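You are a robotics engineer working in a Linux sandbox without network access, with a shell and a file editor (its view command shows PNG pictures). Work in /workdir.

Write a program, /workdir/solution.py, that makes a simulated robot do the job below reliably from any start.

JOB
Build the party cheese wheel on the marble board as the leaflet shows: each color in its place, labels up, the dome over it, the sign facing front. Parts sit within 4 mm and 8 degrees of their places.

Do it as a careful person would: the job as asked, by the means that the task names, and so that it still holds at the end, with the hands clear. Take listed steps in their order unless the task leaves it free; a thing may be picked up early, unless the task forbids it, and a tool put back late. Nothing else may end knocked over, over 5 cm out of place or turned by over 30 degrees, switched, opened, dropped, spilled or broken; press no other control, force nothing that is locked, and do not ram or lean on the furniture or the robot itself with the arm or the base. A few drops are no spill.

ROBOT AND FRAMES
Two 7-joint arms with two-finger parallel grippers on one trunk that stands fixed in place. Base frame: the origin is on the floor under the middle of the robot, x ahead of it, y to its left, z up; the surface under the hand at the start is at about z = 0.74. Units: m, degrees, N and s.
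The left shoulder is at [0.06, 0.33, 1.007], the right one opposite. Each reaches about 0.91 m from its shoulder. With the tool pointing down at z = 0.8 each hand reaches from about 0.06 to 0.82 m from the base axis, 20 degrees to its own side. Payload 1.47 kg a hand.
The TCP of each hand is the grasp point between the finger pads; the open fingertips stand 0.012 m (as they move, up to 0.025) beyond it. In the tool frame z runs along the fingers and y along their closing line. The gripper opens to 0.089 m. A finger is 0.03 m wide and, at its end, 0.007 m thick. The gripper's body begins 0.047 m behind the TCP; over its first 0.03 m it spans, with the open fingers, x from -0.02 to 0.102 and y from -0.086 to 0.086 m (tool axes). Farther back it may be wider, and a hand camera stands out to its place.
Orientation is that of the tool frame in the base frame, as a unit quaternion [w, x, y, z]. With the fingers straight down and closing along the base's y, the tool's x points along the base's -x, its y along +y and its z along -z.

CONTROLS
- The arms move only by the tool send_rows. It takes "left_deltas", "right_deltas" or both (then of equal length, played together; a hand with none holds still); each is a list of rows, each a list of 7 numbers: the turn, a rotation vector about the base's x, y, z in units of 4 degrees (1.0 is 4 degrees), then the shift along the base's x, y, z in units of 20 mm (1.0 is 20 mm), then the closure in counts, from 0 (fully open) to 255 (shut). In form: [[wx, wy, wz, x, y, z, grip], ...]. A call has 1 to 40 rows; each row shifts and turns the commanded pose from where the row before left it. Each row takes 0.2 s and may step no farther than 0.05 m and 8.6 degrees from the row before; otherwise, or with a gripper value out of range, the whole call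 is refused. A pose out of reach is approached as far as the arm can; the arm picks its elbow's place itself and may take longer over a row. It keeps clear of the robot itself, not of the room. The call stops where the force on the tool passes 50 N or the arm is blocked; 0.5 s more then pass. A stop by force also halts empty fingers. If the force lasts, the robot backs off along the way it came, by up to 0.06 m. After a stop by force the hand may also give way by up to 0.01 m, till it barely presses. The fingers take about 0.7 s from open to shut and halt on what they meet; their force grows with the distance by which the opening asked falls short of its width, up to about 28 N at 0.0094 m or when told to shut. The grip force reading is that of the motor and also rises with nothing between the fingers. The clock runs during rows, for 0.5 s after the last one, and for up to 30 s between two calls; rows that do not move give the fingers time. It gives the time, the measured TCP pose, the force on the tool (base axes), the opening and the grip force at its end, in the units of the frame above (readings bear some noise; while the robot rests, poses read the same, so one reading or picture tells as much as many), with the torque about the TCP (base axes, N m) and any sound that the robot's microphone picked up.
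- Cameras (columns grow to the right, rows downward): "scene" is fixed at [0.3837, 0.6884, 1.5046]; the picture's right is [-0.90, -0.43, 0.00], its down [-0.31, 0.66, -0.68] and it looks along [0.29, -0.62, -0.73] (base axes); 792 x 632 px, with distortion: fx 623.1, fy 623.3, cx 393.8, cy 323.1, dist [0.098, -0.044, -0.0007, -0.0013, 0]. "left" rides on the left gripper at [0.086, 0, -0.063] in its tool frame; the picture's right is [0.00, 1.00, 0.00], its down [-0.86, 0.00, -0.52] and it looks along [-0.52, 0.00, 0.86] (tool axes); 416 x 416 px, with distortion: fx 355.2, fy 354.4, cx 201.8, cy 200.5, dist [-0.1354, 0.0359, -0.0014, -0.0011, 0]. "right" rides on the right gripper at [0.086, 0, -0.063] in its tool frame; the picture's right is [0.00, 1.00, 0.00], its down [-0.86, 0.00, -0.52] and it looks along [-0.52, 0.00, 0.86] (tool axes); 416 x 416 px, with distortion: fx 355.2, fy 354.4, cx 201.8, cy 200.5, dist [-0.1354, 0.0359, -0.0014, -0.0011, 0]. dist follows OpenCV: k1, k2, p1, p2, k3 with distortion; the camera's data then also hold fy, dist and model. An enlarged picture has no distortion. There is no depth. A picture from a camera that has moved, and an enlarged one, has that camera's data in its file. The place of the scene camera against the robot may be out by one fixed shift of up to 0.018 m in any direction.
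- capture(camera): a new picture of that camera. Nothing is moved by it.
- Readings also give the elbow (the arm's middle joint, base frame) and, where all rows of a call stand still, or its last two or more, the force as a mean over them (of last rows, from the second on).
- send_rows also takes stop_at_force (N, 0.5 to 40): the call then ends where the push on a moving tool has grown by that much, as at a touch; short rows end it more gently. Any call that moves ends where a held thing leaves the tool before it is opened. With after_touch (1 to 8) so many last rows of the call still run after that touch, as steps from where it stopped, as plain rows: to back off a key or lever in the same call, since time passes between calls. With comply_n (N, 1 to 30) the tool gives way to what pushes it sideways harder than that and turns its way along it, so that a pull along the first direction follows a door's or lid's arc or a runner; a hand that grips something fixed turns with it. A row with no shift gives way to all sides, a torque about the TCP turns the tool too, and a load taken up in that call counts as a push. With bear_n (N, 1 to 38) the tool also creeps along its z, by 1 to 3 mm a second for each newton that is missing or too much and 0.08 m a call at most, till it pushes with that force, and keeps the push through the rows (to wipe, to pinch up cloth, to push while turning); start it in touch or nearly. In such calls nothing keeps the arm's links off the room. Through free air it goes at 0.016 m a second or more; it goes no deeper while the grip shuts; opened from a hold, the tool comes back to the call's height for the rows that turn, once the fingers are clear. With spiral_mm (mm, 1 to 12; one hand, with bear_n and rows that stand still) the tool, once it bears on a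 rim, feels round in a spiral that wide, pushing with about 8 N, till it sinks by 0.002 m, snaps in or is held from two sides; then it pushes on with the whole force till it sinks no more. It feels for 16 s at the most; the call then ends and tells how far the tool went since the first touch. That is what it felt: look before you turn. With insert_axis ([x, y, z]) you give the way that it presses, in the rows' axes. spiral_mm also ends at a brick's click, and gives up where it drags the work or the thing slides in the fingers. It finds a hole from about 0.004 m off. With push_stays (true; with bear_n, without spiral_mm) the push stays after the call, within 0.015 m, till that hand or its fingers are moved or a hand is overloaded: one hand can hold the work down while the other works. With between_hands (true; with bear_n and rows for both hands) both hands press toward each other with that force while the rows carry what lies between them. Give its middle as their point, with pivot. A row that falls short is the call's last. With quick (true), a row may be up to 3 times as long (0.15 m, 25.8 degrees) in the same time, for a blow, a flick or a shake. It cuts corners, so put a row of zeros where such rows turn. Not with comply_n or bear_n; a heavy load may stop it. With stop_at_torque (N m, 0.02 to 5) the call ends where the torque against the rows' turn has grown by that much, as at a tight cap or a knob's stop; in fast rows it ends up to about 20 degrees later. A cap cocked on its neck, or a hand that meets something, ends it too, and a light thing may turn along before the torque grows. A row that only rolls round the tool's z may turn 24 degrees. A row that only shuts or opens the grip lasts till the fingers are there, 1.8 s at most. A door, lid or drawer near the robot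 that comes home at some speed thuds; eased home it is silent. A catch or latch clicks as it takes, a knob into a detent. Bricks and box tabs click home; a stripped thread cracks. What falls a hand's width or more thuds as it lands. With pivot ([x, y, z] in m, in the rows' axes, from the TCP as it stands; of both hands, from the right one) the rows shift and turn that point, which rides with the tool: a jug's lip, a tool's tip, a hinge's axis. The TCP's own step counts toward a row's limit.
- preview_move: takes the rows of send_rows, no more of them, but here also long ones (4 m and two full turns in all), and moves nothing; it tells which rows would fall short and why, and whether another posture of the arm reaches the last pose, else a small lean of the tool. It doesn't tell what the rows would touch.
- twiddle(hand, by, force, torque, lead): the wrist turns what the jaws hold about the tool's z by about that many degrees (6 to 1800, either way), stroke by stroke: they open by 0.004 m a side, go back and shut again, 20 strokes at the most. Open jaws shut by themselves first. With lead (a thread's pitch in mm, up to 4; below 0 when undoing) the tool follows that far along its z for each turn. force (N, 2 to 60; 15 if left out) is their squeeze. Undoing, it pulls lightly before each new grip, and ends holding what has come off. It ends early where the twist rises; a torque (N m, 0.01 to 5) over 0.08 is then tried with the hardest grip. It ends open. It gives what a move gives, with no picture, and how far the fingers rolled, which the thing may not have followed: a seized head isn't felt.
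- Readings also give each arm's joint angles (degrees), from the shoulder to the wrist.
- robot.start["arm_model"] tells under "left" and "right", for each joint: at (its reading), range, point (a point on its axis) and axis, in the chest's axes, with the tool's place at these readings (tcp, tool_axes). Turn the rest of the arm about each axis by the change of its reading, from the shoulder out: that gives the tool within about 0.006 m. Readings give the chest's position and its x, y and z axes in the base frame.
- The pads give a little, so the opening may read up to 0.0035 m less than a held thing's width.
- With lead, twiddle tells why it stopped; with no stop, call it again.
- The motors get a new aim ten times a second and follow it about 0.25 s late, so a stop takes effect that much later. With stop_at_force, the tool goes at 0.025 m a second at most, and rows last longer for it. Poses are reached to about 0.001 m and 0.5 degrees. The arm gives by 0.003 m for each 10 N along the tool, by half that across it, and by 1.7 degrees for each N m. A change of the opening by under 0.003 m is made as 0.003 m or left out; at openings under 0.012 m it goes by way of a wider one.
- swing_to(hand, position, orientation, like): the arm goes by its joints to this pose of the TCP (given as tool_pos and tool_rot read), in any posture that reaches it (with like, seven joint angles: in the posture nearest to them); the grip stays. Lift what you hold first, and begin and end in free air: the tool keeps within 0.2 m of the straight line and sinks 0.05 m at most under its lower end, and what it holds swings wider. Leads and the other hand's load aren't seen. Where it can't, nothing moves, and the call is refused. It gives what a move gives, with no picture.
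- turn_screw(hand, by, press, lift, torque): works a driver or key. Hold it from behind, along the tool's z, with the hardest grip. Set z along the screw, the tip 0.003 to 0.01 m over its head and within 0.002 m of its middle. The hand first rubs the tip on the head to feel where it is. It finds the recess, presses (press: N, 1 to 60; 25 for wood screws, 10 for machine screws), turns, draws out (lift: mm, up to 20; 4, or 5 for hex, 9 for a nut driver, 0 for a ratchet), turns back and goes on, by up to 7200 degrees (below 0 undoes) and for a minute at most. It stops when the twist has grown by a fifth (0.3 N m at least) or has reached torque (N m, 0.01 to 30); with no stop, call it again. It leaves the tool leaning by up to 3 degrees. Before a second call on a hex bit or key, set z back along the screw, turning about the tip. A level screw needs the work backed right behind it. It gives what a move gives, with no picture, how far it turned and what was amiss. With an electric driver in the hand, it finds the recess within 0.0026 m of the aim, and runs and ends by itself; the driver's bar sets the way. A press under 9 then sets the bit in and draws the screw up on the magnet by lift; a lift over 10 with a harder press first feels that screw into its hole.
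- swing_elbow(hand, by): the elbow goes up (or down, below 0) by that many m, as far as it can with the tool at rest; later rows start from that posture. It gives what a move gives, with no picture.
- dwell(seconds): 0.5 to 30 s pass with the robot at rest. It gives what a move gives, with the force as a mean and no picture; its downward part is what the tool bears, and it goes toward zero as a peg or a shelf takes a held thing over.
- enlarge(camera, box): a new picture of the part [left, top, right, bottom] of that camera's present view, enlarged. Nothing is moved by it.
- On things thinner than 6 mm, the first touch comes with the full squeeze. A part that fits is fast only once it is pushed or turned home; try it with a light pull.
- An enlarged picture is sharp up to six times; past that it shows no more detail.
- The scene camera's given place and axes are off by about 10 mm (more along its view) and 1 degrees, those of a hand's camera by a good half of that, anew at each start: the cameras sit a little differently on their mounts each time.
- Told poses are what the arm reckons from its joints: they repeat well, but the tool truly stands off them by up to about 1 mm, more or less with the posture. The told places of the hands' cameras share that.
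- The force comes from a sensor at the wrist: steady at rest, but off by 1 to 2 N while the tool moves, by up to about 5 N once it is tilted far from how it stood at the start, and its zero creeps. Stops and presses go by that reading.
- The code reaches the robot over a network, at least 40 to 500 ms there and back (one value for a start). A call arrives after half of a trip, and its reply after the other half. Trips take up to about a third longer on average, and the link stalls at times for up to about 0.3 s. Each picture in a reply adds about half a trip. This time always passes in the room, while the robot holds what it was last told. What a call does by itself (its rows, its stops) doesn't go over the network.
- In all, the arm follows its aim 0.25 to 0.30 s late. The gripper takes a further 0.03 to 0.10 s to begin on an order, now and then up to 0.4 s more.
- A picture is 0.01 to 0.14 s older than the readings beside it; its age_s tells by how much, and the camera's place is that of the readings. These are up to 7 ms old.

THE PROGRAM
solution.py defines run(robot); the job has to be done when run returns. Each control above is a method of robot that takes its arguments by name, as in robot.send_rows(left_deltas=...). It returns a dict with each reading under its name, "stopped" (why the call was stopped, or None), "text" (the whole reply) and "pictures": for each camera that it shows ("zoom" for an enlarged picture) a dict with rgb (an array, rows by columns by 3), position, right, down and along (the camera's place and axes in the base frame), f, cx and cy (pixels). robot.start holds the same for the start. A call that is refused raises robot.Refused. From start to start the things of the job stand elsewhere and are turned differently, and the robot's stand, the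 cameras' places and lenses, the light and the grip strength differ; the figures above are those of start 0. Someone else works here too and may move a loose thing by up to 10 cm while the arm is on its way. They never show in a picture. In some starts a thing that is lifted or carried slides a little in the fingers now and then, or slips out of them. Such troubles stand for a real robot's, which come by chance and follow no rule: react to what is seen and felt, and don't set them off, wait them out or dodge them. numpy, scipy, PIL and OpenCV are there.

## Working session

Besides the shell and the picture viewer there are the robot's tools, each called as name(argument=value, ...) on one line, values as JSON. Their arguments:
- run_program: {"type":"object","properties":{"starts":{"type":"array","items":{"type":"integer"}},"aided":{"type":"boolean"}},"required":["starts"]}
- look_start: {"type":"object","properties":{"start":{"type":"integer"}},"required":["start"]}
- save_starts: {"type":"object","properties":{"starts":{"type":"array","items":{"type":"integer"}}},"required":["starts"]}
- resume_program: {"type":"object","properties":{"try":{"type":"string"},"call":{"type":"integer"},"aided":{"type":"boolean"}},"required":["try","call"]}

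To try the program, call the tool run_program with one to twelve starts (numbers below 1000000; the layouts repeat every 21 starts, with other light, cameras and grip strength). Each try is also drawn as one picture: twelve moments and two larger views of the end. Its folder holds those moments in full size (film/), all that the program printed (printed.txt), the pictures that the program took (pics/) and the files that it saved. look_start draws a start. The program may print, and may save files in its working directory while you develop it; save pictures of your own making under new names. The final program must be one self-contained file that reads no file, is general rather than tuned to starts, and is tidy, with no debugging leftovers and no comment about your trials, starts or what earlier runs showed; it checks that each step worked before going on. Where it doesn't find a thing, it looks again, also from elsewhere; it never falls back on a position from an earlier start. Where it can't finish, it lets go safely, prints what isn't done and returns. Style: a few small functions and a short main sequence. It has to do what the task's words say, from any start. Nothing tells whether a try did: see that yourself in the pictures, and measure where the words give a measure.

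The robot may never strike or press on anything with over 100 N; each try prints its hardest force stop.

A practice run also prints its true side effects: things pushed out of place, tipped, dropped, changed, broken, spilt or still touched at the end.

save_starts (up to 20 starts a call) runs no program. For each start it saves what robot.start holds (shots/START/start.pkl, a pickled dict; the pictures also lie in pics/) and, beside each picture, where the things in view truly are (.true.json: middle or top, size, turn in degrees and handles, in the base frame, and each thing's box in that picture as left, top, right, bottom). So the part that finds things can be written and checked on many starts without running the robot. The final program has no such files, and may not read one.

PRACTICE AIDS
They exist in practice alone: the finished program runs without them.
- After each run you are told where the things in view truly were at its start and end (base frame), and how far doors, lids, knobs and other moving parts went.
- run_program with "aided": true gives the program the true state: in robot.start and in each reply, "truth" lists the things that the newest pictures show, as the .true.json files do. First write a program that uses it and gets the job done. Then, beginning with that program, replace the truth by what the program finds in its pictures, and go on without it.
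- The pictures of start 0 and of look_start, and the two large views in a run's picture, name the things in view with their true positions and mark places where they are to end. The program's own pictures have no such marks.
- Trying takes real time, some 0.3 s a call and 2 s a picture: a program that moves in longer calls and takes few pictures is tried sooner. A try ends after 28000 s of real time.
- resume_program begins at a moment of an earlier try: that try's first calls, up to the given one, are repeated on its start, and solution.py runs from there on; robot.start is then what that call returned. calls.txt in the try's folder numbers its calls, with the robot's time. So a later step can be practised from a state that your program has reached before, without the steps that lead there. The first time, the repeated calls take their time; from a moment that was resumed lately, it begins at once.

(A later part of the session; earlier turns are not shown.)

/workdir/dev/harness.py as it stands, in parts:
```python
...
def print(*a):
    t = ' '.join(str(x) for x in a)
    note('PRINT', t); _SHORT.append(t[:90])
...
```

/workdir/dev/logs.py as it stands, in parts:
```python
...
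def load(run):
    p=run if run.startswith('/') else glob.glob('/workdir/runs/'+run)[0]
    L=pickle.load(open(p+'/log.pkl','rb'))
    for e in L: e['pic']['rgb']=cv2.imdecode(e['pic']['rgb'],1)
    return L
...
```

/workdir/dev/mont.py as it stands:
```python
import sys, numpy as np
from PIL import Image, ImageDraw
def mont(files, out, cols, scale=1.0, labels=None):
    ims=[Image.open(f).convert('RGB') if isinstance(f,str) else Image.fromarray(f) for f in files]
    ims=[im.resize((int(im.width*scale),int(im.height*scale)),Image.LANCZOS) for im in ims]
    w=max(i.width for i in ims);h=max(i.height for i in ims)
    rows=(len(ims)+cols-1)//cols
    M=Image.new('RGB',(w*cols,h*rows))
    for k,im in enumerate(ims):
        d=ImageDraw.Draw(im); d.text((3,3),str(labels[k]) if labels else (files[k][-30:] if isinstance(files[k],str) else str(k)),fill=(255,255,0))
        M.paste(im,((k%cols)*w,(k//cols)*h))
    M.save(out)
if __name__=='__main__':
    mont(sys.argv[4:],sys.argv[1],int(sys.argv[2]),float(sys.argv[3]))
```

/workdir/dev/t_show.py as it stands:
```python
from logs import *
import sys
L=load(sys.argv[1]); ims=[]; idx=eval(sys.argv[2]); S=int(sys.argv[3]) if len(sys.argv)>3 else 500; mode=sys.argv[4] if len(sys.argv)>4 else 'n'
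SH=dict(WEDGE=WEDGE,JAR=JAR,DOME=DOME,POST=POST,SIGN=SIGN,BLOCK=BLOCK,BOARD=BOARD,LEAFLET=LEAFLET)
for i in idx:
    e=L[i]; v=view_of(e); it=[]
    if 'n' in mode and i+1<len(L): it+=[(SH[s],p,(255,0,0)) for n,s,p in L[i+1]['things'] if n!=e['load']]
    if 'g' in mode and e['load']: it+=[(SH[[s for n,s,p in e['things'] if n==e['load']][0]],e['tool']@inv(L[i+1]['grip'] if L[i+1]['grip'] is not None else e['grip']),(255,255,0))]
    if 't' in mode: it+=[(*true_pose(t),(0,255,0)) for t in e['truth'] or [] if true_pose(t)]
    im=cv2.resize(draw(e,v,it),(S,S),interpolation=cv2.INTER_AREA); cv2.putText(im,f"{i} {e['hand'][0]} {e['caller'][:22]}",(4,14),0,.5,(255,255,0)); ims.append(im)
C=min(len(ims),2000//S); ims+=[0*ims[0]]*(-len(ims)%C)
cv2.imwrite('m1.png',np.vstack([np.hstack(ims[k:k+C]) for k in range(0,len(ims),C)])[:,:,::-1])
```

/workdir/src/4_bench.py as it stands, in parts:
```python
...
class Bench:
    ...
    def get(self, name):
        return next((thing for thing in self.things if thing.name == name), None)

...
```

run_program(starts=[0,4,3,5,7,9], aided=true)

```text
start 0: the program ran to its end; ended at 662 s after 426 calls; force stops 0; side effects: none; picture: runs/019_start0/film.png
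truly, at the start (base frame, m): edam cheese piece middle [0.631, -0.155, 0.762], turned 6.0 degrees; brie cheese piece middle [0.638, 0.313, 0.762], turned 101.0 degrees; sage cheese piece middle [0.467, -0.08, 0.762], turned 45.0 degrees; cheddar cheese piece middle [0.552, 0.412, 0.762], turned -73.0 degrees; pepper cheese piece middle [0.491, 0.214, 0.762], turned 127.0 degrees; swiss cheese piece middle [0.515, -0.24, 0.762], turned -141.0 degrees; wine cheese piece middle [0.663, -0.283, 0.762], turned -113.0 degrees; smoked cheese piece middle [0.715, 0.159, 0.762], turned 162.0 degrees; fig jam jar middle [0.597, -0.366, 0.772], turned -75.0 degrees; cheese dome middle [0.8, 0.36, 0.794], turned -89.0 degrees; sign post middle [0.657, -0.347, 0.798], turned -152.0 degrees; wheel price sign middle [0.78, -0.335, 0.779], turned -94.0 degrees; marble board middle [0.668, 0.005, 0.763], turned -90.0 degrees
truly, at the end (base frame, m): brie cheese piece middle [0.638, 0.313, 0.762], turned 101.0 degrees; cheddar cheese piece middle [0.552, 0.412, 0.762], turned -73.0 degrees; pepper cheese piece middle [0.491, 0.214, 0.762], turned 127.0 degrees; swiss cheese piece middle [0.689, 0.043, 0.782], turned 135.0 degrees; smoked cheese piece middle [0.715, 0.159, 0.762], turned 162.0 degrees; cheese dome middle [0.8, 0.36, 0.794], turned -89.0 degrees; sign post middle [0.772, 0.005, 0.822], turned -90.0 degrees; wheel price sign middle [0.8, -0.324, 0.763], turned -106.0 degrees
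swiss: INJECTED drop | OK swiss | post: INJECTED drop | OK post | sign: INJECTED drop | GIVEUP the sign was not found

start 4: the program ran to its end; ended at 642 s after 392 calls; force stops 0; side effects: none; picture: runs/019_start4/film.png
truly, at the start (base frame, m): edam cheese piece middle [0.448, -0.101, 0.762], turned -135.0 degrees; brie cheese piece middle [0.533, 0.31, 0.762], turned 116.0 degrees; sage cheese piece middle [0.602, -0.412, 0.762], turned -175.0 degrees; cheddar cheese piece middle [0.434, 0.048, 0.762], turned -114.0 degrees; pepper cheese piece middle [0.552, 0.182, 0.762], turned -34.0 degrees; swiss cheese piece middle [0.639, -0.249, 0.762], turned 74.0 degrees; wine cheese piece middle [0.456, -0.274, 0.762], turned -143.0 degrees; smoked cheese piece middle [0.732, 0.178, 0.762], turned -165.0 degrees; fig jam jar middle [0.634, -0.149, 0.772], turned 28.0 degrees; cheese dome middle [0.731, 0.384, 0.794], turned -61.0 degrees; sign post middle [0.822, -0.406, 0.798], turned 62.0 degrees; wheel price sign middle [0.782, -0.286, 0.779], turned -97.0 degrees; marble board middle [0.668, 0.005, 0.763], turned -90.0 degrees
truly, at the end (base frame, m): edam cheese piece middle [0.448, -0.101, 0.762], turned -135.0 degrees; brie cheese piece middle [0.533, 0.31, 0.762], turned 116.0 degrees; cheddar cheese piece middle [0.434, 0.048, 0.762], turned -114.0 degrees; pepper cheese piece middle [0.552, 0.182, 0.762], turned -34.0 degrees; swiss cheese piece middle [0.689, 0.043, 0.782], turned 135.0 degrees; wine cheese piece middle [0.456, -0.274, 0.762], turned -143.0 degrees; smoked cheese piece middle [0.732, 0.178, 0.762], turned -165.0 degrees; fig jam jar middle [0.634, -0.149, 0.772], turned 28.0 degrees; cheese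 dome middle [0.731, 0.384, 0.794], turned -61.0 degrees; wheel price sign middle [0.795, -0.298, 0.763], turned -85.0 degrees
swiss: INJECTED drop | OK swiss | post: INJECTED drop | OK post | sign: INJECTED drop | GIVEUP the sign was not found

start 3: the program ran to its end; ended at 715 s after 418 calls; force stops 0; side effects: none; picture: runs/019_start3/film.png
truly, at the start (base frame, m): edam cheese piece middle [0.539, -0.366, 0.762], turned -154.0 degrees; brie cheese piece middle [0.418, 0.195, 0.762], turned -113.0 degrees; sage cheese piece middle [0.747, -0.166, 0.762], turned -56.0 degrees; cheddar cheese piece middle [0.529, 0.411, 0.762], turned -50.0 degrees; pepper cheese piece middle [0.423, -0.11, 0.762], turned 61.0 degrees; swiss cheese piece middle [0.548, -0.159, 0.762], turned -166.0 degrees; wine cheese piece middle [0.647, -0.304, 0.762], turned -52.0 degrees; smoked cheese piece middle [0.525, 0.304, 0.762], turned 160.0 degrees; fig jam jar middle [0.801, -0.427, 0.772], turned -147.0 degrees; cheese dome middle [0.7, 0.337, 0.794], turned -91.0 degrees; sign post middle [0.646, -0.467, 0.798], turned 35.0 degrees; wheel price sign middle [0.731, -0.334, 0.779], turned -90.0 degrees; marble board middle [0.618, 0.005, 0.763], turned -90.0 degrees; sign block middle [0.73, -0.31, 0.751], turned -90.0 degrees
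truly, at the end (base frame, m): edam cheese piece middle [0.539, -0.366, 0.762], turned -154.0 degrees; brie cheese piece middle [0.418, 0.195, 0.762], turned -113.0 degrees; sage cheese piece middle [0.747, -0.166, 0.762], turned -56.0 degrees; cheddar cheese piece middle [0.529, 0.411, 0.762], turned -50.0 degrees; pepper cheese piece middle [0.423, -0.11, 0.762], turned 61.0 degrees; wine cheese piece middle [0.647, -0.304, 0.762], turned -52.0 degrees; smoked cheese piece middle [0.525, 0.304, 0.762], turned 160.0 degrees; fig jam jar middle [0.801, -0.427, 0.772], turned -147.0 degrees; cheese dome middle [0.7, 0.337, 0.794], turned -91.0 degrees; wheel price sign middle [0.75, -0.322, 0.763], turned -97.0 degrees
swiss: the fingers met something | swiss: INJECTED drop | OK swiss | post: INJECTED drop | OK post | sign: INJECTED drop | GIVEUP the sign was not found

start 5: the program ran to its end; ended at 579 s after 408 calls; force stops 0; side effects: none; picture: runs/019_start5/film.png
truly, at the start (base frame, m): edam cheese piece middle [0.535, -0.57, 0.762], turned 41.0 degrees; brie cheese piece middle [0.401, 0.012, 0.762], turned 124.0 degrees; sage cheese piece middle [0.645, -0.46, 0.762], turned 169.0 degrees; cheddar cheese piece middle [0.392, -0.108, 0.762], turned -157.0 degrees; pepper cheese piece middle [0.51, 0.047, 0.762], turned -51.0 degrees; swiss cheese piece middle [0.523, -0.471, 0.762], turned 113.0 degrees; wine cheese piece middle [0.605, -0.371, 0.762], turned -119.0 degrees; smoked cheese piece middle [0.607, 0.047, 0.762], turned 82.0 degrees; fig jam jar middle [0.335, -0.205, 0.772], turned 111.0 degrees; cheese dome middle [0.884, 0.159, 0.794], turned 3.0 degrees; sign post middle [0.749, -0.317, 0.798], turned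 -131.0 degrees; wheel price sign middle [0.731, -0.484, 0.779], turned -90.0 degrees; marble board middle [0.618, -0.145, 0.763], turned -90.0 degrees; sign block middle [0.73, -0.46, 0.751], turned -90.0 degrees
truly, at the end (base frame, m): edam cheese piece middle [0.535, -0.57, 0.762], turned 41.0 degrees; brie cheese piece middle [0.401, 0.012, 0.762], turned 124.0 degrees; sage cheese piece middle [0.645, -0.46, 0.762], turned 169.0 degrees; cheddar cheese piece middle [0.392, -0.108, 0.762], turned -157.0 degrees; pepper cheese piece middle [0.51, 0.047, 0.762], turned -51.0 degrees; swiss cheese piece middle [0.639, -0.107, 0.782], turned 135.0 degrees; wine cheese piece middle [0.605, -0.371, 0.762], turned -119.0 degrees; smoked cheese piece middle [0.607, 0.047, 0.762], turned 82.0 degrees; fig jam jar middle [0.335, -0.205, 0.772], turned 111.0 degrees; cheese dome middle [0.884, 0.159, 0.794], turned 3.0 degrees; sign post middle [0.722, -0.145, 0.822], turned -90.0 degrees; wheel price sign middle [0.721, -0.145, 0.897], turned -90.0 degrees; sign block middle [0.73, -0.46, 0.751], turned -91.0 degrees
swiss: INJECTED drop | OK swiss | post: INJECTED drop | OK post | sign: INJECTED drop | OK sign

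start 7: the program ran to its end; ended at 880 s after 539 calls; force stops 0; side effects: none; picture: runs/019_start7/film.png
truly, at the start (base frame, m): edam cheese piece middle [0.355, -0.058, 0.762], turned -19.0 degrees; brie cheese piece middle [0.591, 0.188, 0.762], turned -15.0 degrees; sage cheese piece middle [0.548, -0.172, 0.762], turned 167.0 degrees; cheddar cheese piece middle [0.422, 0.275, 0.762], turned -175.0 degrees; pepper cheese piece middle [0.427, 0.143, 0.762], turned -142.0 degrees; swiss cheese piece middle [0.379, -0.222, 0.762], turned -157.0 degrees; wine cheese piece middle [0.742, -0.144, 0.762], turned 175.0 degrees; smoked cheese piece middle [0.435, 0.372, 0.762], turned -66.0 degrees; fig jam jar middle [0.68, 0.173, 0.772], turned -127.0 degrees; cheese dome middle [0.753, 0.411, 0.794], turned 123.0 degrees; sign post middle [0.592, -0.236, 0.798], turned -71.0 degrees; wheel price sign middle [0.764, -0.359, 0.779], turned -78.0 degrees; marble board middle [0.618, 0.005, 0.763], turned -90.0 degrees
truly, at the end (base frame, m): edam cheese piece middle [0.355, -0.058, 0.762], turned -19.0 degrees; brie cheese piece middle [0.591, 0.188, 0.762], turned -15.0 degrees; sage cheese piece middle [0.548, -0.172, 0.762], turned 167.0 degrees; cheddar cheese piece middle [0.503, 0.259, 0.762], turned 178.0 degrees; pepper cheese piece middle [0.427, 0.143, 0.762], turned -142.0 degrees; swiss cheese piece middle [0.639, 0.044, 0.782], turned 135.0 degrees; wine cheese piece middle [0.742, -0.144, 0.762], turned 175.0 degrees; smoked cheese piece middle [0.435, 0.372, 0.762], turned -66.0 degrees; fig jam jar middle [0.68, 0.173, 0.772], turned -127.0 degrees; cheese dome middle [0.753, 0.411, 0.794], turned 123.0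 degrees; sign post middle [0.722, 0.005, 0.822], turned -90.0 degrees; wheel price sign middle [0.72, 0.006, 0.897], turned -90.0 degrees
swiss: it is no longer where it was | swiss: the arm was stopped on its way | OK swiss | post: INJECTED drop | post: the hand was stopped as it rose | OK post | sign: INJECTED drop | OK sign

start 9: the program ran to its end; ended at 703 s after 402 calls; force stops 0; side effects: none; picture: runs/019_start9/film.png
truly, at the start (base frame, m): edam cheese piece middle [0.405, -0.048, 0.762], turned -63.0 degrees; brie cheese piece middle [0.695, 0.206, 0.762], turned -179.0 degrees; sage cheese piece middle [0.555, -0.102, 0.762], turned -95.0 degrees; cheddar cheese piece middle [0.561, 0.259, 0.762], turned 92.0 degrees; pepper cheese piece middle [0.494, 0.428, 0.762], turned 159.0 degrees; swiss cheese piece middle [0.433, -0.305, 0.762], turned 114.0 degrees; wine cheese piece middle [0.61, -0.303, 0.762], turned -116.0 degrees; smoked cheese piece middle [0.618, 0.359, 0.762], turned 22.0 degrees; fig jam jar middle [0.765, -0.168, 0.772], turned -41.0 degrees; cheese dome middle [0.811, 0.376, 0.794], turned -101.0 degrees; sign post middle [0.657, -0.086, 0.798], turned -36.0 degrees; wheel price sign middle [0.719, -0.321, 0.779], turned -93.0 degrees; marble board middle [0.618, 0.055, 0.763], turned -90.0 degrees; sign block middle [0.72, -0.297, 0.751], turned -93.0 degrees
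truly, at the end (base frame, m): edam cheese piece middle [0.405, -0.048, 0.762], turned -63.0 degrees; brie cheese piece middle [0.695, 0.206, 0.762], turned -179.0 degrees; sage cheese piece middle [0.555, -0.102, 0.762], turned -95.0 degrees; cheddar cheese piece middle [0.561, 0.259, 0.762], turned 92.0 degrees; pepper cheese piece middle [0.494, 0.428, 0.762], turned 159.0 degrees; wine cheese piece middle [0.61, -0.303, 0.762], turned -116.0 degrees; smoked cheese piece middle [0.618, 0.359, 0.762], turned 22.0 degrees; fig jam jar middle [0.765, -0.168, 0.772], turned -41.0 degrees; cheese dome middle [0.811, 0.376, 0.794], turned -101.0 degrees; sign post middle [0.684, -0.079, 0.759], turned -32.0 degrees; wheel price sign middle [0.719, -0.321, 0.779], turned -93.0 degrees; marble board middle [0.618, 0.055, 0.763], turned -90.0 degrees; sign block middle [0.72, -0.297, 0.751], turned -93.0 degrees; party wheel leaflet middle [0.919, 0.019, 0.873], turned -88.0 degrees
post: it is no longer where it was | post: it is no longer where it was | post: it is no longer where it was | post: it is no longer where it was | post: it is no longer where it was | post: it is no longer where it was | GIVEUP the post could not be placed | CRASH                        ~~~~~~~~~~~^^^^^^^^^^^^^^
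  File "solution.py", line 1438, in next_places
    return seats(bench, thing.name)
  File "solution.py", line 804, in seats
    post = bench.get("post").pose
           ^^^^^^^^^^^^^^^^^^^^^^
AttributeError: 'NoneType' object has no attribute 'pose'
```

```bash
cd /workdir/runs; for s in 0 4 3 5 7 9; do echo == $s; grep -E "PRINT|truth|SOUND|STOPPED|INJECT|plan|REFUSED|inspect|holder|calls" 019_start$s/notes.txt | cut -c1-200 | awk '/INJECT|PRINT|STOPPED/{f=1} f' | uniq -f2 -c ; done | head -200
```

```text
== 0
      1 [c103 p35] INJECT swiss 0.05 55 0.01
      1 [c108 p35] PRINT swiss: INJECTED drop
      1 [c129 p41] inspect swiss 4 0.6487 0.8992 <491.1 -272.9 765.6 yaw 110.3 tilt 90.0> <491.7 -272.7 765.9 yaw 111.1 tilt 90.4>
      1 [c129 p41] plan swiss right 1 7.96 12 0.044 <491.1 -249.2 780.1 yaw -158.9 lean -27/0> <460.9 -249.0 768.6 yaw -120.0 tilt 90.0>
      1 [c153 p45]    truth swiss ch [0.48, -0.261, 0.769] -20 -> [0.482, -0.258, 0.759] -120 tilt 90
      1 [c169 p50] inspect swiss 4 0.8098 0.8046 <463.4 -247.1 758.4 yaw 149.5 tilt 89.9> <463.4 -247.1 758.3 yaw 149.7 tilt 89.8>
      1 [c169 p50] plan swiss right 1 10.5 14 0.052 <494.0 -255.2 779.6 yaw 149.2 lean -27/22> <480.0 -260.0 740.0 yaw 150.0 tilt 0.0>
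      1 [c195 p55] plan swiss right 1 6.001 14 0.053 <473.8 -265.4 785.7 yaw -52.4 lean 30/-0> <688.1 42.9 760.0 yaw 44.9 tilt 0.0>
      1 [c227 p60] PRINT OK swiss
      1 [c227 p60] plan post right 1 5.236 2 0.032 <653.6 -337.4 860.3 yaw 109.8 lean 30/-0> <771.7 4.8 764.0 yaw -0.2 tilt 0.0>
      1 [c239 p62] INJECT post 0.04 21.93 0.005198
      1 [c244 p62] PRINT post: INJECTED drop
      1 [c264 p68] inspect post 4 0.8597 0.8554 <651.4 -344.8 746.1 yaw -62.1 tilt 89.9> <651.4 -344.7 746.0 yaw -62.1 tilt 89.8>
      1 [c264 p68] plan post right 2 18.23 737 0.032 <700.1 -436.7 767.1 yaw 117.9 lean 0/-0> <431.1 -450.1 746.0 yaw 60.0 tilt 90.0>
      1 [c305 p77] inspect post 4 0.8516 0.8536 <431.3 -450.2 746.4 yaw 59.5 tilt 90.1> <431.3 -450.2 746.6 yaw 59.4 tilt 90.3>
      1 [c305 p77] plan post right 1 10.68 12 0.032 <489.5 -351.3 767.8 yaw 59.5 lean 45/-0> <771.7 4.8 764.0 yaw -0.2 tilt 0.0>
      1 [c335 p82] PRINT OK post
      1 [c335 p82] plan sign right 1 5.337 10 0.07 <775.0 -334.4 792.9 yaw 176.1 lean 29/-0> <774.1 5.9 868.2 yaw 0.3 tilt 0.1>
      1 [c348 p84] INJECT sign 0.03993 12.44 0.007507
      1 [c353 p84] PRINT sign: INJECTED drop
      1 [c363 p87] in holder sign 0.1183 <774.9 -342.1 749.9 yaw -1.8 tilt 0.6>
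      1 [c370 p90] in holder sign 0.1002 <771.9 -342.2 749.8 yaw -2.0 tilt 2.5>
      1 [c377 p93] in holder sign 0.1147 <773.3 -341.4 749.9 yaw -3.8 tilt 1.9>
      1 [c383 p95] in holder sign 0.1358 <772.2 -341.4 750.0 yaw -3.7 tilt 2.9>
      1 [c424 p106] PRINT GIVEUP the sign was not found
      1 [c426 p106] calls 426 pictures 107 cpu 62
== 4
      1 [c100 p32] INJECT swiss 0.05 55 0.01
      1 [c105 p32] PRINT swiss: INJECTED drop
      1 [c127 p38] inspect swiss 4 0.6696 0.876 <636.3 -204.3 765.8 yaw -48.3 tilt 90.1> <636.7 -204.0 766.1 yaw -48.5 tilt 90.2>
      1 [c127 p38] plan swiss right 1 9.738 15 0.044 <644.3 -226.6 774.0 yaw 41.5 lean -33/0> <409.0 160.9 768.6 yaw -30.0 tilt 90.0>
      1 [c152 p42]    truth swiss ch [0.42, 0.18, 0.769] -153 -> [0.419, 0.181, 0.759] -29 tilt 90
      1 [c173 p47] inspect swiss 4 0.9114 0.9113 <407.9 163.1 758.8 yaw -119.5 tilt 90.0> <407.9 163.1 758.8 yaw -119.4 tilt 89.9>
      1 [c173 p47] plan swiss left 1 11.54 45 0.052 <418.2 196.9 777.4 yaw 60.4 lean 53/-23> <420.0 180.0 740.0 yaw 120.0 tilt 0.0>
      1 [c200 p52] plan swiss left 1 4.15 20 0.052 <415.9 177.2 787.8 yaw -150.6 lean 15/0> <688.4 44.1 760.0 yaw 45.0 tilt 0.0>
      1 [c226 p57] PRINT OK swiss
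      1 [c226 p57] plan post right 1 5.204 2 0.032 <813.1 -402.0 860.2 yaw 151.7 lean 30/-0> <771.5 5.7 764.0 yaw 180.0 tilt 0.0>
      1 [c242 p59] INJECT post 0.04 20.35 0.0146
      1 [c247 p59] PRINT post: INJECTED drop
      1 [c266 p66] inspect post 3 0.8896 0.8887 <843.9 -423.3 746.2 yaw 153.1 tilt 89.9> <843.8 -423.1 745.9 yaw 153.1 tilt 89.6>
      1 [c266 p66] plan post right 1 11.42 14 0.032 <741.7 -371.4 768.0 yaw 153.1 lean 45/-0> <771.5 5.7 764.0 yaw -0.0 tilt 0.0>
      1 [c302 p71] PRINT OK post
      1 [c302 p71] plan sign right 1 5.399 10 0.07 <776.0 -284.7 792.8 yaw 173.1 lean 30/-0> <774.8 5.8 867.9 yaw -0.5 tilt 0.0>
      1 [c316 p73] INJECT sign 0.0387 11.72 0.002973
      1 [c321 p73] PRINT sign: INJECTED drop
      1 [c330 p75] in holder sign 0.1264 <779.6 -279.9 750.0 yaw -11.2 tilt 3.2>
      1 [c336 p77] in holder sign 0.1472 <782.8 -281.0 750.0 yaw -4.6 tilt 4.8>
      1 [c345 p82] in holder sign 0.1126 <778.8 -279.3 750.0 yaw -8.1 tilt 4.2>
      1 [c351 p84] in holder sign 0.123 <779.3 -279.7 749.9 yaw -8.3 tilt 4.3>
      1 [c390 p94] PRINT GIVEUP the sign was not found
      1 [c392 p94] calls 392 pictures 95 cpu 57
== 3
      1 [c108 p35] PRINT swiss: the fingers met something
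      1 [c116 p37] plan swiss right 1 4.721 24 0.052 <590.4 -216.1 782.4 yaw -162.8 lean 15/0> <638.1 43.0 760.0 yaw 44.9 tilt 0.0>
      1 [c125 p39] INJECT swiss 0.05 55 0.01
      1 [c130 p39] PRINT swiss: INJECTED drop
      1 [c152 p45] inspect swiss 4 0.8423 0.8454 <616.9 -235.4 758.8 yaw 36.1 tilt 90.0> <616.9 -235.5 758.7 yaw 36.4 tilt 89.9>
      1 [c152 p45] plan swiss right 2 15.76 199 0.044 <596.8 -245.3 778.7 yaw -54.0 lean 8/-0> <406.6 -17.5 758.7 yaw -127.5 tilt 90.0>
      1 [c199 p54] inspect swiss 4 0.9119 0.9128 <407.4 -15.6 759.1 yaw -128.0 tilt 90.1> <407.4 -15.6 759.2 yaw -128.3 tilt 90.2>
      1 [c199 p54] plan swiss right 1 10.66 24 0.052 <419.2 13.9 780.2 yaw -127.8 lean -28/23> <420.0 0.0 740.0 yaw -150.0 tilt 0.0>
      1 [c229 p58]    truth swiss ch [0.419, 0.003, 0.764] -59 -> [0.419, 0.003, 0.762] -60 tilt 0
      1 [c231 p59] plan swiss right 1 4.721 24 0.052 <418.8 2.9 782.6 yaw -59.7 lean 15/-0> <638.1 43.0 760.0 yaw 44.9 tilt 0.0>
      1 [c260 p64] PRINT OK swiss
      1 [c260 p64] plan post right 1 4.467 2 0.032 <638.8 -459.6 860.2 yaw 125.3 lean 30/-0> <721.5 4.5 764.0 yaw 179.9 tilt 0.0>
      1 [c272 p66] INJECT post 0.04 25.44 0.01431
      1 [c277 p66] PRINT post: INJECTED drop
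      1 [c297 p72] inspect post 4 0.8739 0.8758 <628.6 -466.9 746.4 yaw -100.2 tilt 89.9> <628.6 -467.0 746.4 yaw -100.2 tilt 89.8>
      1 [c297 p72] plan post right 1 10.99 8 0.032 <608.2 -579.7 768.1 yaw -100.2 lean 45/0> <721.5 4.5 764.0 yaw -0.1 tilt 0.0>
      1 [c330 p77] PRINT OK post
      1 [c330 p77] plan sign right 1 4.376 2 0.07 <724.8 -334.5 800.1 yaw 180.0 lean 29/-0> <722.5 4.8 867.7 yaw 0.0 tilt 0.0>
      1 [c344 p79] INJECT sign 0.03197 18.49 0.0002952
      1 [c349 p79] PRINT sign: INJECTED drop
      1 [c358 p81] in holder sign 0.127 <722.3 -342.0 750.0 yaw 3.4 tilt 3.7>
      1 [c364 p83] in holder sign 0.1177 <725.6 -340.3 750.1 yaw 3.2 tilt 0.8>
      1 [c372 p87] in holder sign 0.1194 <722.7 -341.5 749.8 yaw 0.2 tilt 2.1>
      1 [c378 p89] in holder sign 0.1135 <722.4 -341.5 749.9 yaw 0.1 tilt 2.5>
      1 [c385 p92] in holder sign 0.1196 <721.8 -340.9 749.9 yaw 0.2 tilt 2.6>
      1 [c416 p100] PRINT GIVEUP the sign was not found
      1 [c418 p100] calls 418 pictures 101 cpu 56
== 5
      1 [c104 p36] INJECT swiss 0.05 55 0.01
      1 [c109 p36] PRINT swiss: INJECTED drop
      1 [c116 p38] plan swiss right 1 4.15 20 0.052 <489.0 -426.8 787.7 yaw 120.2 lean 15/-0> <637.8 -106.5 760.0 yaw 44.9 tilt 0.0>
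      1 [c143 p43] PRINT OK swiss
      1 [c143 p43] plan post right 1 4.219 2 0.032 <745.2 -314.9 862.1 yaw 138.9 lean 15/0> <722.3 -144.5 764.0 yaw -180.0 tilt 0.0>
      1 [c155 p45] INJECT post 0.04 22.25 0.006704
      1 [c160 p45] PRINT post: INJECTED drop
      1 [c180 p51] inspect post 4 0.8561 0.8558 <741.3 -335.7 746.8 yaw 150.8 tilt 90.0> <741.3 -335.7 747.0 yaw 150.7 tilt 90.1>
      1 [c180 p51] plan post right 2 18.39 206 0.032 <654.5 -287.1 767.5 yaw 150.8 lean 0/-0> <449.0 210.1 746.0 yaw -120.0 tilt 90.0>
      1 [c228 p60] inspect post 4 0.8707 0.8718 <449.1 210.7 746.0 yaw -119.9 tilt 89.9> <449.1 210.6 745.9 yaw -120.0 tilt 89.9>
      1 [c228 p60] plan post left 1 10.41 8 0.032 <392.6 112.7 768.9 yaw 60.1 lean -30/-0> <722.3 -144.5 764.0 yaw 0.0 tilt 0.0>
      1 [c257 p65] PRINT OK post
      1 [c257 p65] plan sign right 1 4.023 6 0.07 <728.5 -483.8 794.2 yaw -180.0 lean 14/-0> <721.5 -145.1 868.0 yaw -0.3 tilt 0.0>
      1 [c271 p67] INJECT sign 0.04934 14.37 0.000374
      1 [c276 p67] PRINT sign: INJECTED drop
      1 [c288 p72] in holder sign 0.1637 <725.9 -482.9 750.1 yaw -0.2 tilt 3.5>
      1 [c295 p75] in holder sign 0.1629 <726.7 -482.6 750.2 yaw -0.4 tilt 2.5>
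      1 [c310 p81] inspect sign 3 0.9742 0.9714 <759.6 -492.3 742.2 yaw -0.9 tilt 90.0> <759.3 -492.4 742.4 yaw 179.2 tilt 89.8>
      1 [c310 p81] plan sign right 2 20.5 220 0.07 <783.3 -492.7 762.1 yaw 179.1 lean 15/-0> <391.0 140.0 741.5 yaw -0.0 tilt 90.0>
      1 [c357 p90] inspect sign 4 0.9609 0.9604 <390.3 140.9 741.8 yaw -0.0 tilt 89.9> <390.3 140.9 741.7 yaw -0.1 tilt 89.7>
      1 [c357 p90] plan sign left 1 11.26 10 0.07 <422.9 140.8 762.7 yaw 180.0 lean -30/0> <721.5 -145.1 868.0 yaw -0.3 tilt 0.0>
      1 [c405 p98] inspect sign 3 0.9051 0.8985 <722.5 -145.5 868.7 yaw 0.0 tilt 2.7> <722.6 -145.6 869.1 yaw -0.0 tilt 2.8>
      1 [c405 p98] PRINT OK sign
      1 [c408 p98] calls 408 pictures 99 cpu 60
== 7
      1 [c107 p34] INJECT swiss 0.05 55 0.01
      1 [c112 p34] PRINT swiss: INJECTED drop
      1 [c123 p36] plan swiss left 1 4.311 14 0.052 <420.9 274.4 781.9 yaw -174.7 lean 0/0> <637.5 43.1 760.0 yaw 44.7 tilt 0.0>
      1 [c128 p36]    truth cheddar  [0.422, 0.275, 0.762] -175 -> [0.441, 0.271, 0.762] -175 tilt 0
      1 [c129 p36]    truth cheddar  [0.441, 0.271, 0.762] -175 -> [0.503, 0.259, 0.762] 178 tilt 0
      1 [c130 p37] PRINT swiss: it is no longer where it was
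      1 [c151 p43] inspect swiss 4 0.8908 0.8913 <355.4 -259.3 758.8 yaw -172.4 tilt 90.0> <355.4 -259.3 758.9 yaw -172.3 tilt 90.1>
      1 [c151 p43] plan swiss right 1 10.41 9 0.052 <386.8 -264.0 780.0 yaw -172.5 lean -28/-23> <400.0 -260.0 740.0 yaw -150.0 tilt 0.0>
      1 [c177 p48] plan swiss right 1 4.712 24 0.052 <399.3 -259.9 782.4 yaw -59.6 lean 15/-0> <637.5 43.1 760.0 yaw 44.7 tilt 0.0>
      1 [c194 p51] STOPPED swing_to stopped (right hand): the held thing left the tool; the commanded pose is now the measured one
      1 [c194 p51] PRINT swiss: the arm was stopped on its way
      1 [c201 p53] plan swiss right 1 4.712 24 0.052 <450.4 -208.8 782.4 yaw -93.1 lean 15/0> <637.5 43.1 760.0 yaw 44.7 tilt 0.0>
      1 [c228 p58] PRINT OK swiss
      1 [c228 p58] plan post right 1 4.638 2 0.032 <583.8 -239.3 860.2 yaw -161.3 lean 30/-0> <721.4 5.6 764.0 yaw 179.9 tilt 0.0>
      1 [c241 p60] INJECT post 0.04 31.4 0.01363
      1 [c246 p60] PRINT post: INJECTED drop
      1 [c268 p66] inspect post 4 0.8902 0.8882 <565.1 -241.0 746.5 yaw 30.6 tilt 90.0> <565.1 -241.0 746.7 yaw 30.6 tilt 90.1>
      1 [c268 p66] plan post right 2 18.12 344 0.032 <654.6 -188.1 767.2 yaw -149.4 lean -0/0> <420.0 -297.9 746.0 yaw 90.0 tilt 90.0>
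      1 [c279 p68] STOPPED send_rows stopped in row 5 (right hand): the held thing left the tool; the commanded pose is now the measured one
      1 [c279 p68] PRINT post: the hand was stopped as it rose
      1 [c301 p74] inspect post 4 0.8914 0.8899 <565.9 -239.4 746.8 yaw 30.0 tilt 90.0> <565.9 -239.4 747.0 yaw 30.0 tilt 90.1>
      1 [c301 p74] plan post right 2 18.06 343 0.032 <655.9 -187.4 767.6 yaw -150.0 lean -0/0> <420.0 -297.9 746.0 yaw 90.0 tilt 90.0>
      1 [c347 p83] inspect post 4 0.894 0.8931 <420.3 -297.3 746.0 yaw 90.2 tilt 90.0> <420.3 -297.3 746.0 yaw 90.2 tilt 89.9>
      1 [c347 p83] plan post right 1 10.6 14 0.032 <420.0 -182.7 767.8 yaw 90.2 lean 45/-0> <721.4 5.6 764.0 yaw -0.1 tilt 0.0>
      1 [c390 p89] PRINT OK post
      1 [c390 p89] plan sign right 1 4.317 10 0.07 <758.6 -359.2 792.9 yaw -167.9 lean 29/0> <723.1 5.9 868.3 yaw -0.6 tilt 0.0>
      1 [c403 p91] INJECT sign 0.0482 28.89 0.003673
      1 [c408 p91] PRINT sign: INJECTED drop
      1 [c420 p95] in holder sign 0.1516 <757.0 -357.8 750.0 yaw 12.0 tilt 3.5>
      1 [c427 p98] in holder sign 0.1623 <757.6 -358.2 750.0 yaw 12.1 tilt 3.0>
      1 [c444 p105] inspect sign 3 0.9791 0.9738 <848.7 -338.7 742.0 yaw 14.2 tilt 90.1> <848.6 -338.8 742.2 yaw 14.2 tilt 90.4>
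      1 [c444 p105] plan sign right 2 21.06 417 0.07 <817.0 -346.8 762.8 yaw -165.8 lean 30/-0> <465.5 -254.9 741.5 yaw -60.0 tilt 90.0>
      1 [c490 p114] inspect sign 4 0.9534 0.9481 <466.7 -255.0 741.6 yaw -59.8 tilt 90.0> <466.7 -255.0 741.7 yaw 120.2 tilt 90.0>
      1 [c490 p114] plan sign right 1 11.75 28 0.07 <479.5 -277.1 762.3 yaw -59.8 lean 45/0> <723.1 5.9 868.3 yaw -0.6 tilt 0.0>
      1 [c520 p118]    truth wheel pr [0.724, 0.006, 0.897] -90 -> [0.72, 0.006, 0.897] -90 tilt 4
      1 [c536 p122] inspect sign 3 0.7955 0.9087 <722.8 5.7 867.7 yaw -0.3 tilt 5.7> <721.6 5.5 866.8 yaw -0.2 tilt 4.0>
      1 [c536 p122] PRINT OK sign
      1 [c539 p122] calls 539 pictures 123 cpu 87
== 9
      1 [c106 p32] INJECT swiss 0.05 55 0.01
      1 [c111 p32] PRINT swiss: INJECTED drop
      1 [c135 p38] inspect swiss 4 0.8397 0.8397 <415.4 -364.2 758.5 yaw 1.5 tilt 90.0> <415.4 -364.2 758.5 yaw 1.8 tilt 90.1>
      1 [c135 p38] plan swiss left 1 10.69 15 0.052 <384.6 -356.2 779.6 yaw 1.4 lean -28/-23> <440.0 220.0 740.0 yaw 180.0 tilt 0.0>
      1 [c172 p43] plan swiss left 1 4.15 20 0.052 <439.4 215.4 787.7 yaw -89.9 lean 15/-0> <638.2 93.8 760.0 yaw 45.0 tilt 0.0>
      1 [c199 p48] PRINT OK swiss
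      1 [c199 p48] plan post right 1 4.734 2 0.032 <650.7 -93.7 860.2 yaw -125.6 lean 30/0> <721.5 55.8 764.0 yaw -0.1 tilt 0.0>
      1 [c214 p50] INJECT post 0.04 29.74 0.005934
      1 [c219 p50] PRINT post: INJECTED drop
      1 [c227 p53] plan post left 1 4.459 2 0.032 <659.4 -94.1 860.2 yaw 146.2 lean 30/0> <721.5 55.8 764.0 yaw -0.1 tilt 0.0>
      1 [c235 p54] PRINT post: it is no longer where it was
      1 [c243 p56] plan post left 1 4.455 2 0.032 <657.4 -103.5 860.3 yaw 146.0 lean 30/-0> <721.5 55.8 764.0 yaw 179.9 tilt 0.0>
      1 [c251 p57] PRINT post: it is no longer where it was
      1 [c259 p59] plan post left 1 4.455 2 0.032 <657.2 -106.0 860.3 yaw 146.7 lean 30/-0> <721.5 55.8 764.0 yaw 179.9 tilt 0.0>
      1 [c267 p60] PRINT post: it is no longer where it was
      1 [c276 p63] plan post left 1 4.455 2 0.032 <657.4 -105.9 860.3 yaw 146.5 lean 30/0> <721.5 55.8 764.0 yaw 179.9 tilt 0.0>
      1 [c284 p64] PRINT post: it is no longer where it was
      1 [c293 p67] plan post left 1 4.455 2 0.032 <657.2 -105.6 860.3 yaw 146.7 lean 30/0> <721.5 55.8 764.0 yaw 179.9 tilt 0.0>
      1 [c301 p68] PRINT post: it is no longer where it was
      1 [c310 p71] plan post left 1 4.455 2 0.032 <656.4 -106.6 860.3 yaw 146.4 lean 30/-0> <721.5 55.8 764.0 yaw 179.9 tilt 0.0>
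      1 [c318 p72] PRINT post: it is no longer where it was
      1 [c327 p75] plan post left 1 4.455 2 0.032 <657.0 -106.1 860.3 yaw 146.9 lean 30/0> <721.5 55.8 764.0 yaw 179.9 tilt 0.0>
      1 [c335 p76] PRINT post: it is no longer where it was
      1 [c344 p79] plan post left 1 4.455 2 0.032 <657.3 -106.0 860.3 yaw 146.7 lean 30/0> <721.5 55.8 764.0 yaw 179.9 tilt 0.0>
      1 [c352 p80] PRINT post: it is no longer where it was
      1 [c361 p83] plan post left 1 4.455 2 0.032 <656.5 -106.4 860.3 yaw 146.4 lean 30/-0> <721.5 55.8 764.0 yaw 179.9 tilt 0.0>
      1 [c369 p84] PRINT post: it is no longer where it was
      1 [c377 p86] plan post left 1 4.455 2 0.032 <656.6 -106.6 860.3 yaw 146.7 lean 30/-0> <721.5 55.8 764.0 yaw 179.9 tilt 0.0>
      1 [c385 p87] PRINT post: it is no longer where it was
      1 [c394 p90] plan post left 1 4.455 2 0.032 <656.3 -106.9 860.3 yaw 146.4 lean 30/-0> <721.5 55.8 764.0 yaw -0.1 tilt 0.0>
      1 [c402 p91] PRINT post: it is no longer where it was
      1 [c402 p91] PRINT GIVEUP the post could not be placed
      1 [c402 p91] calls 402 pictures 92 cpu 95
```

```bash
cd /workdir/dev && python3 - <<'E'
import pickle,numpy as np,glob,os
for p in sorted(glob.glob('/workdir/runs/*')):
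    if not os.path.exists(p+'/states.pkl'): continue
    S=pickle.load(open(p+'/states.pkl','rb'))
    picks=0
    for i,(c,name,k,r) in enumerate(S):
        if r['stopped'] and 'left the tool' in r['stopped']:
            h='left' if '(left' in r['stopped'] else 'right'
            j=i-1
            while j>0 and not (S[j][1]=='send_rows' and len(S[j][2].get(h+'_deltas',[]))==1): j-=1
            g=S[j][3]
            print(p[-12:],c,name,'w',g[h+'_width'],'moved',((np.array(r[h+'_tool_pos'])-g[h+'_tool_pos'])*1000).round(),'after',round(r['time_s']-g['time_s'],1),'s')
E
cat logs.py; grep -c gripped ../runs/01[6789]*/notes.txt | awk -F: '{s+=$2} END{print s" picks"}'
```

```text
s/013_start3 175 swing_to w 0.0516 moved [80. 38. 47.] after 3.8 s
s/015_start3 167 swing_to w 0.0516 moved [  7. -29.  91.] after 3.9 s
s/015_start3 215 send_rows w 0.0516 moved [ 1. -0. 31.] after 1.9 s
s/015_start6 304 send_rows w 0.0516 moved [-0. -0. 30.] after 1.4 s
s/016_start1 215 send_rows w 0.0517 moved [-0. -1. 30.] after 1.4 s
/017_start13 224 send_rows w 0.0517 moved [ 0. -0. 30.] after 1.3 s
/017_start15 174 send_rows w 0.0515 moved [ 0.  0. 30.] after 1.8 s
s/018_start6 236 send_rows w 0.0443 moved [ 1. -0. 31.] after 1.7 s
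s/019_start7 194 swing_to w 0.0515 moved [64. 65. 59.] after 5.7 s
s/019_start7 279 send_rows w 0.032 moved [ 0. -1. 30.] after 1.6 s
import pickle, glob, numpy as np, cv2
from sol import *
from mont import mont
def load(run):
    p=run if run.startswith('/') else glob.glob('/workdir/runs/'+run)[0]
    L=pickle.load(open(p+'/log.pkl','rb'))
    for e in L: e['pic']['rgb']=cv2.imdecode(e['pic']['rgb'],1)
    return L
def view_of(e,mount=None):
    return View(e['pic'],e['tool']@CAMERA,e['mount'] if mount is None else mount,[(Gripper.at(e['opening']).shape,e['tool'])])
def draw(e,view,items,scale=1):
    im=cv2.resize(e['pic']['rgb'],None,fx=scale,fy=scale,interpolation=cv2.INTER_CUBIC).copy()
    for shape,pose,col in items:
        _,px,_,_,_=view.outline(shape,pose)
        for p in px: cv2.circle(im,(int((p[0]+.5)*scale*8),int((p[1]+.5)*scale*8)),6,col,-1,cv2.LINE_AA,3)
    return im
def true_pose(t):
    n=t['name']; c=t['centre']
    if 'cheese piece' in n: return WEDGE,level(c[0],c[1],c[2]-0.022,t['yaw']-90)
    if 'jar' in n: return JAR,level(c[0],c[1],c[2]-0.032,t['yaw']-90)
    if 'dome' in n: return DOME,level(c[0],c[1],c[2]-0.0545,t['yaw'])
    if 'post' in n: return POST,level(c[0],c[1],c[2]-0.058,t['yaw']+90)
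    if 'sign' in n: return SIGN,level(c[0],c[1],c[2]-0.029,t['yaw']+90)
    if 'board' in n: return BOARD,level(c[0]-0.018,c[1],TABLE,t['yaw']+90)
275 picks
```

```bash
cd /workdir/dev && cat t_tint.py t_ident.py; grep -E "identified|label" ../runs/019_start7/notes.txt | head -40 | cut -c1-170; python3 t_show.py 019_start9 "[51,52,53,54,55,56]" 400 g
```

```text
from logs import *
import sol,sys,pickle
sol.QUIET=True
out={}
for run in sys.argv[1].split():
    L=load(run)
    for i,e in enumerate(L[:-1]):
        if e['caller'].startswith(('overlook','scan','locate<pick')) and e['truth']:
            v=None
            for n,s,p in L[i+1]['things']:
                if s=='WEDGE' and p[2,3]<.745:
                    t=[t for t in e['truth'] if 'piece' in t['name'] and norm(np.array(t['centre'][:2])-p[:2,3])<.01]
                    if not t: continue
                    v=v or view_of(e); w=Thing(n,WEDGE,p)
                    if rate(v,WEDGE,p)[0]<.5: continue
                    note_tint(v,w)
                    if w.tints: out.setdefault(t[0]['name'].split()[0],{}).setdefault(run,[]).append(w.tints[0])
pickle.dump(out,open('tints.pkl','wb'))
np.set_printoptions(precision=2,suppress=True,linewidth=200)
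for n,d in out.items():
    print(n,CHEESES[n][1])
    for r,T in d.items(): T=np.array(T); o=np.argsort(T.sum(1)); print('   ',r,len(T),T[o[0]],T[o[len(o)//2]],T[o[-1]])
# replay the coarse part of the survey on logged overlook pictures
from t_plan import *
SH=dict(WEDGE=WEDGE,JAR=JAR,DOME=DOME,POST=POST,SIGN=SIGN,BLOCK=BLOCK,BOARD=BOARD,LEAFLET=LEAFLET)
for run in sys.argv[1:]:
    L=load(run); O=[(i,e) for i,e in enumerate(L) if e['caller'].startswith('overlook<scan<survey')]
    b=Bench(R); b.things=[Thing(n,SH[s],p) for n,s,p in O[0][1]['things']]; out=[]; t0=time.time(); tries=0
    for i,e in O[:6]:
        view=view_of(e)
        for pixel,th in itertools.islice(blobs(view),80):
            if th>.008 and (np.abs(pixel-view.size/2)<.45*view.size).all() and not is_known(b,view,pixel):
                sc,sh,p=identify(view,view.ground(pixel[None],TABLE+.03)[0],False); tries+=1
                if sc>.4:
                    T=[(norm(apply(p,sh.middle)-apply(true_pose(t)[1],true_pose(t)[0].middle)),t['name']) for t in e['truth'] if true_pose(t)]
                    d,n=min(T); out.append(f"{i}:{sol._NAMES[sh]}:{sc:.2f}:{n.split()[0]}:{d*1000:.0f}")
                    if sc>.55: take_in(b,view,sh,p)
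    print(run,tries,f'{time.time()-t0:.0f}s',len(b.things),*out,flush=True)
[c56 p13] identified [0.7534, 0.418, 0.77] 0.1925 0.939 DOME <751.4 410.1 740.0 yaw -0.2 tilt 0.1>
[c61 p15] identified [0.5869, 0.1871, 0.77] 0.05782 0.8682 WEDGE <589.6 186.4 740.1 yaw -105.5 tilt 0.0>
[c61 p15] label 0.8985 105 [349.9115, 720.7276]
[c62 p16] identified [0.4203, 0.2788, 0.77] 0.05022 0.8563 WEDGE <420.9 274.3 740.1 yaw 95.3 tilt 0.0>
[c62 p16] label 0.9941 105 [521.2805, 737.8378]
[c63 p17] identified [0.4224, 0.1425, 0.77] 0.0498 0.6993 WEDGE <425.5 141.5 740.0 yaw 128.2 tilt 0.0>
[c63 p17] label 0.9214 105 [557.6373, 764.0546]
[c64 p18] identified [0.4304, 0.3723, 0.77] 0.04863 0.9313 WEDGE <433.6 371.9 740.0 yaw -156.4 tilt 0.0>
[c64 p18] label 0.9922 105 [456.1354, 701.855]
[c68 p20] identified [0.3711, -0.2164, 0.77] 0.05548 0.8911 WEDGE <376.5 -221.6 740.0 yaw 113.1 tilt 0.0>
[c68 p20] label 0.8747 105 [455.3578, 690.5206]
[c69 p21] identified [0.5493, -0.1691, 0.77] 0.0537 0.8232 WEDGE <545.6 -172.0 740.0 yaw 76.8 tilt 0.0>
[c69 p21] label 0.8937 105 [439.7071, 751.8729]
[c70 p22] identified [0.3521, -0.0629, 0.77] 0.05233 0.8947 WEDGE <353.1 -57.2 740.0 yaw -109.5 tilt 0.1>
[c70 p22] label 0.9733 105 [359.4596, 703.3324]
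[c75 p24] identified [0.7455, -0.2808, 0.77] 0.05789 0.4914 WEDGE <747.1 -282.2 740.0 yaw -150.2 tilt 0.0>
[c76 p25] identified [0.7423, -0.1339, 0.77] 0.0543 0.8203 WEDGE <740.6 -144.5 740.0 yaw 85.0 tilt 0.0>
[c76 p25] label 0.9432 105 [357.5924, 737.2687]
[c77 p26] identified [0.6762, 0.1853, 0.77] 0.05011 0.6863 JAR <678.1 177.8 740.0 yaw 6.0 tilt 0.0>
[c78 p27] identified [0.7311, -0.1043, 0.77] 0.01638 0.2335 POST <735.7 -92.1 740.0 yaw -93.8 tilt 0.0>
[c85 p29] identified [0.7651, -0.3653, 0.77] 0.05715 0.9864 BLOCK <758.7 -335.6 740.0 yaw 12.1 tilt 0.0>
[c86 p30] identified [0.5655, -0.2244, 0.77] 0.02851 0.8201 POST <592.6 -236.1 740.0 yaw -161.3 tilt 0.1>
[c102 p33] label 0.9523 105 [309.6741, 630.0175]
[c123 p36] identified [0.3746, -0.2514, 0.77] 0.052 0.9103 WEDGE <398.5 -253.8 758.6 yaw 7.6 tilt 90.0>
[c123 p36] label -0.108 105 [232.447, 287.928]
[c134 p39] identified [0.5029, 0.2614, 0.77] 0.05211 0.9299 WEDGE <501.9 257.8 740.1 yaw 87.8 tilt 0.0>
[c134 p39] label 0.982 105 [529.1413, 742.1317]
[c151 p43] label -0.4029 105 [246.303, 271.6161]
[c151 p43] label -0.141 105 [322.7399, 357.5443]
[c151 p43] label -0.2243 105 [271.6202, 306.9801]
[c151 p43] label 0.5293 105 [130.0879, 371.8997]
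[c156 p44] label 0.7935 105 [131.3712, 364.5346]
[c183 p49] label 0.9231 105 [261.8805, 680.9062]
[c201 p53] identified [0.4452, -0.2088, 0.77] 0.04831 0.9402 WEDGE <450.4 -208.9 740.0 yaw 176.9 tilt 0.0>
[c201 p53] label 0.9993 105 [340.5947, 668.5296]
[c205 p54] label 0.9225 105 [232.6264, 629.4982]
[c253 p62] identified [0.6502, -0.191, 0.77] 0.02446 0.888 POST <565.1 -240.8 746.0 yaw 30.6 tilt 90.0>
[c286 p70] identified [0.6547, -0.1886, 0.77] 0.02284 0.8989 POST <565.8 -239.6 746.0 yaw 30.1 tilt 90.0>
[c416 p93] identified [0.8085, -0.3479, 0.77] 0.07105 0.4933 WEDGE <821.1 -356.0 758.7 yaw -76.1 tilt 90.0>
[c417 p94] identified [0.8465, -0.3679, 0.77] 0.01297 0.4828 WEDGE <820.9 -355.6 758.7 yaw -76.0 tilt 90.0>
```

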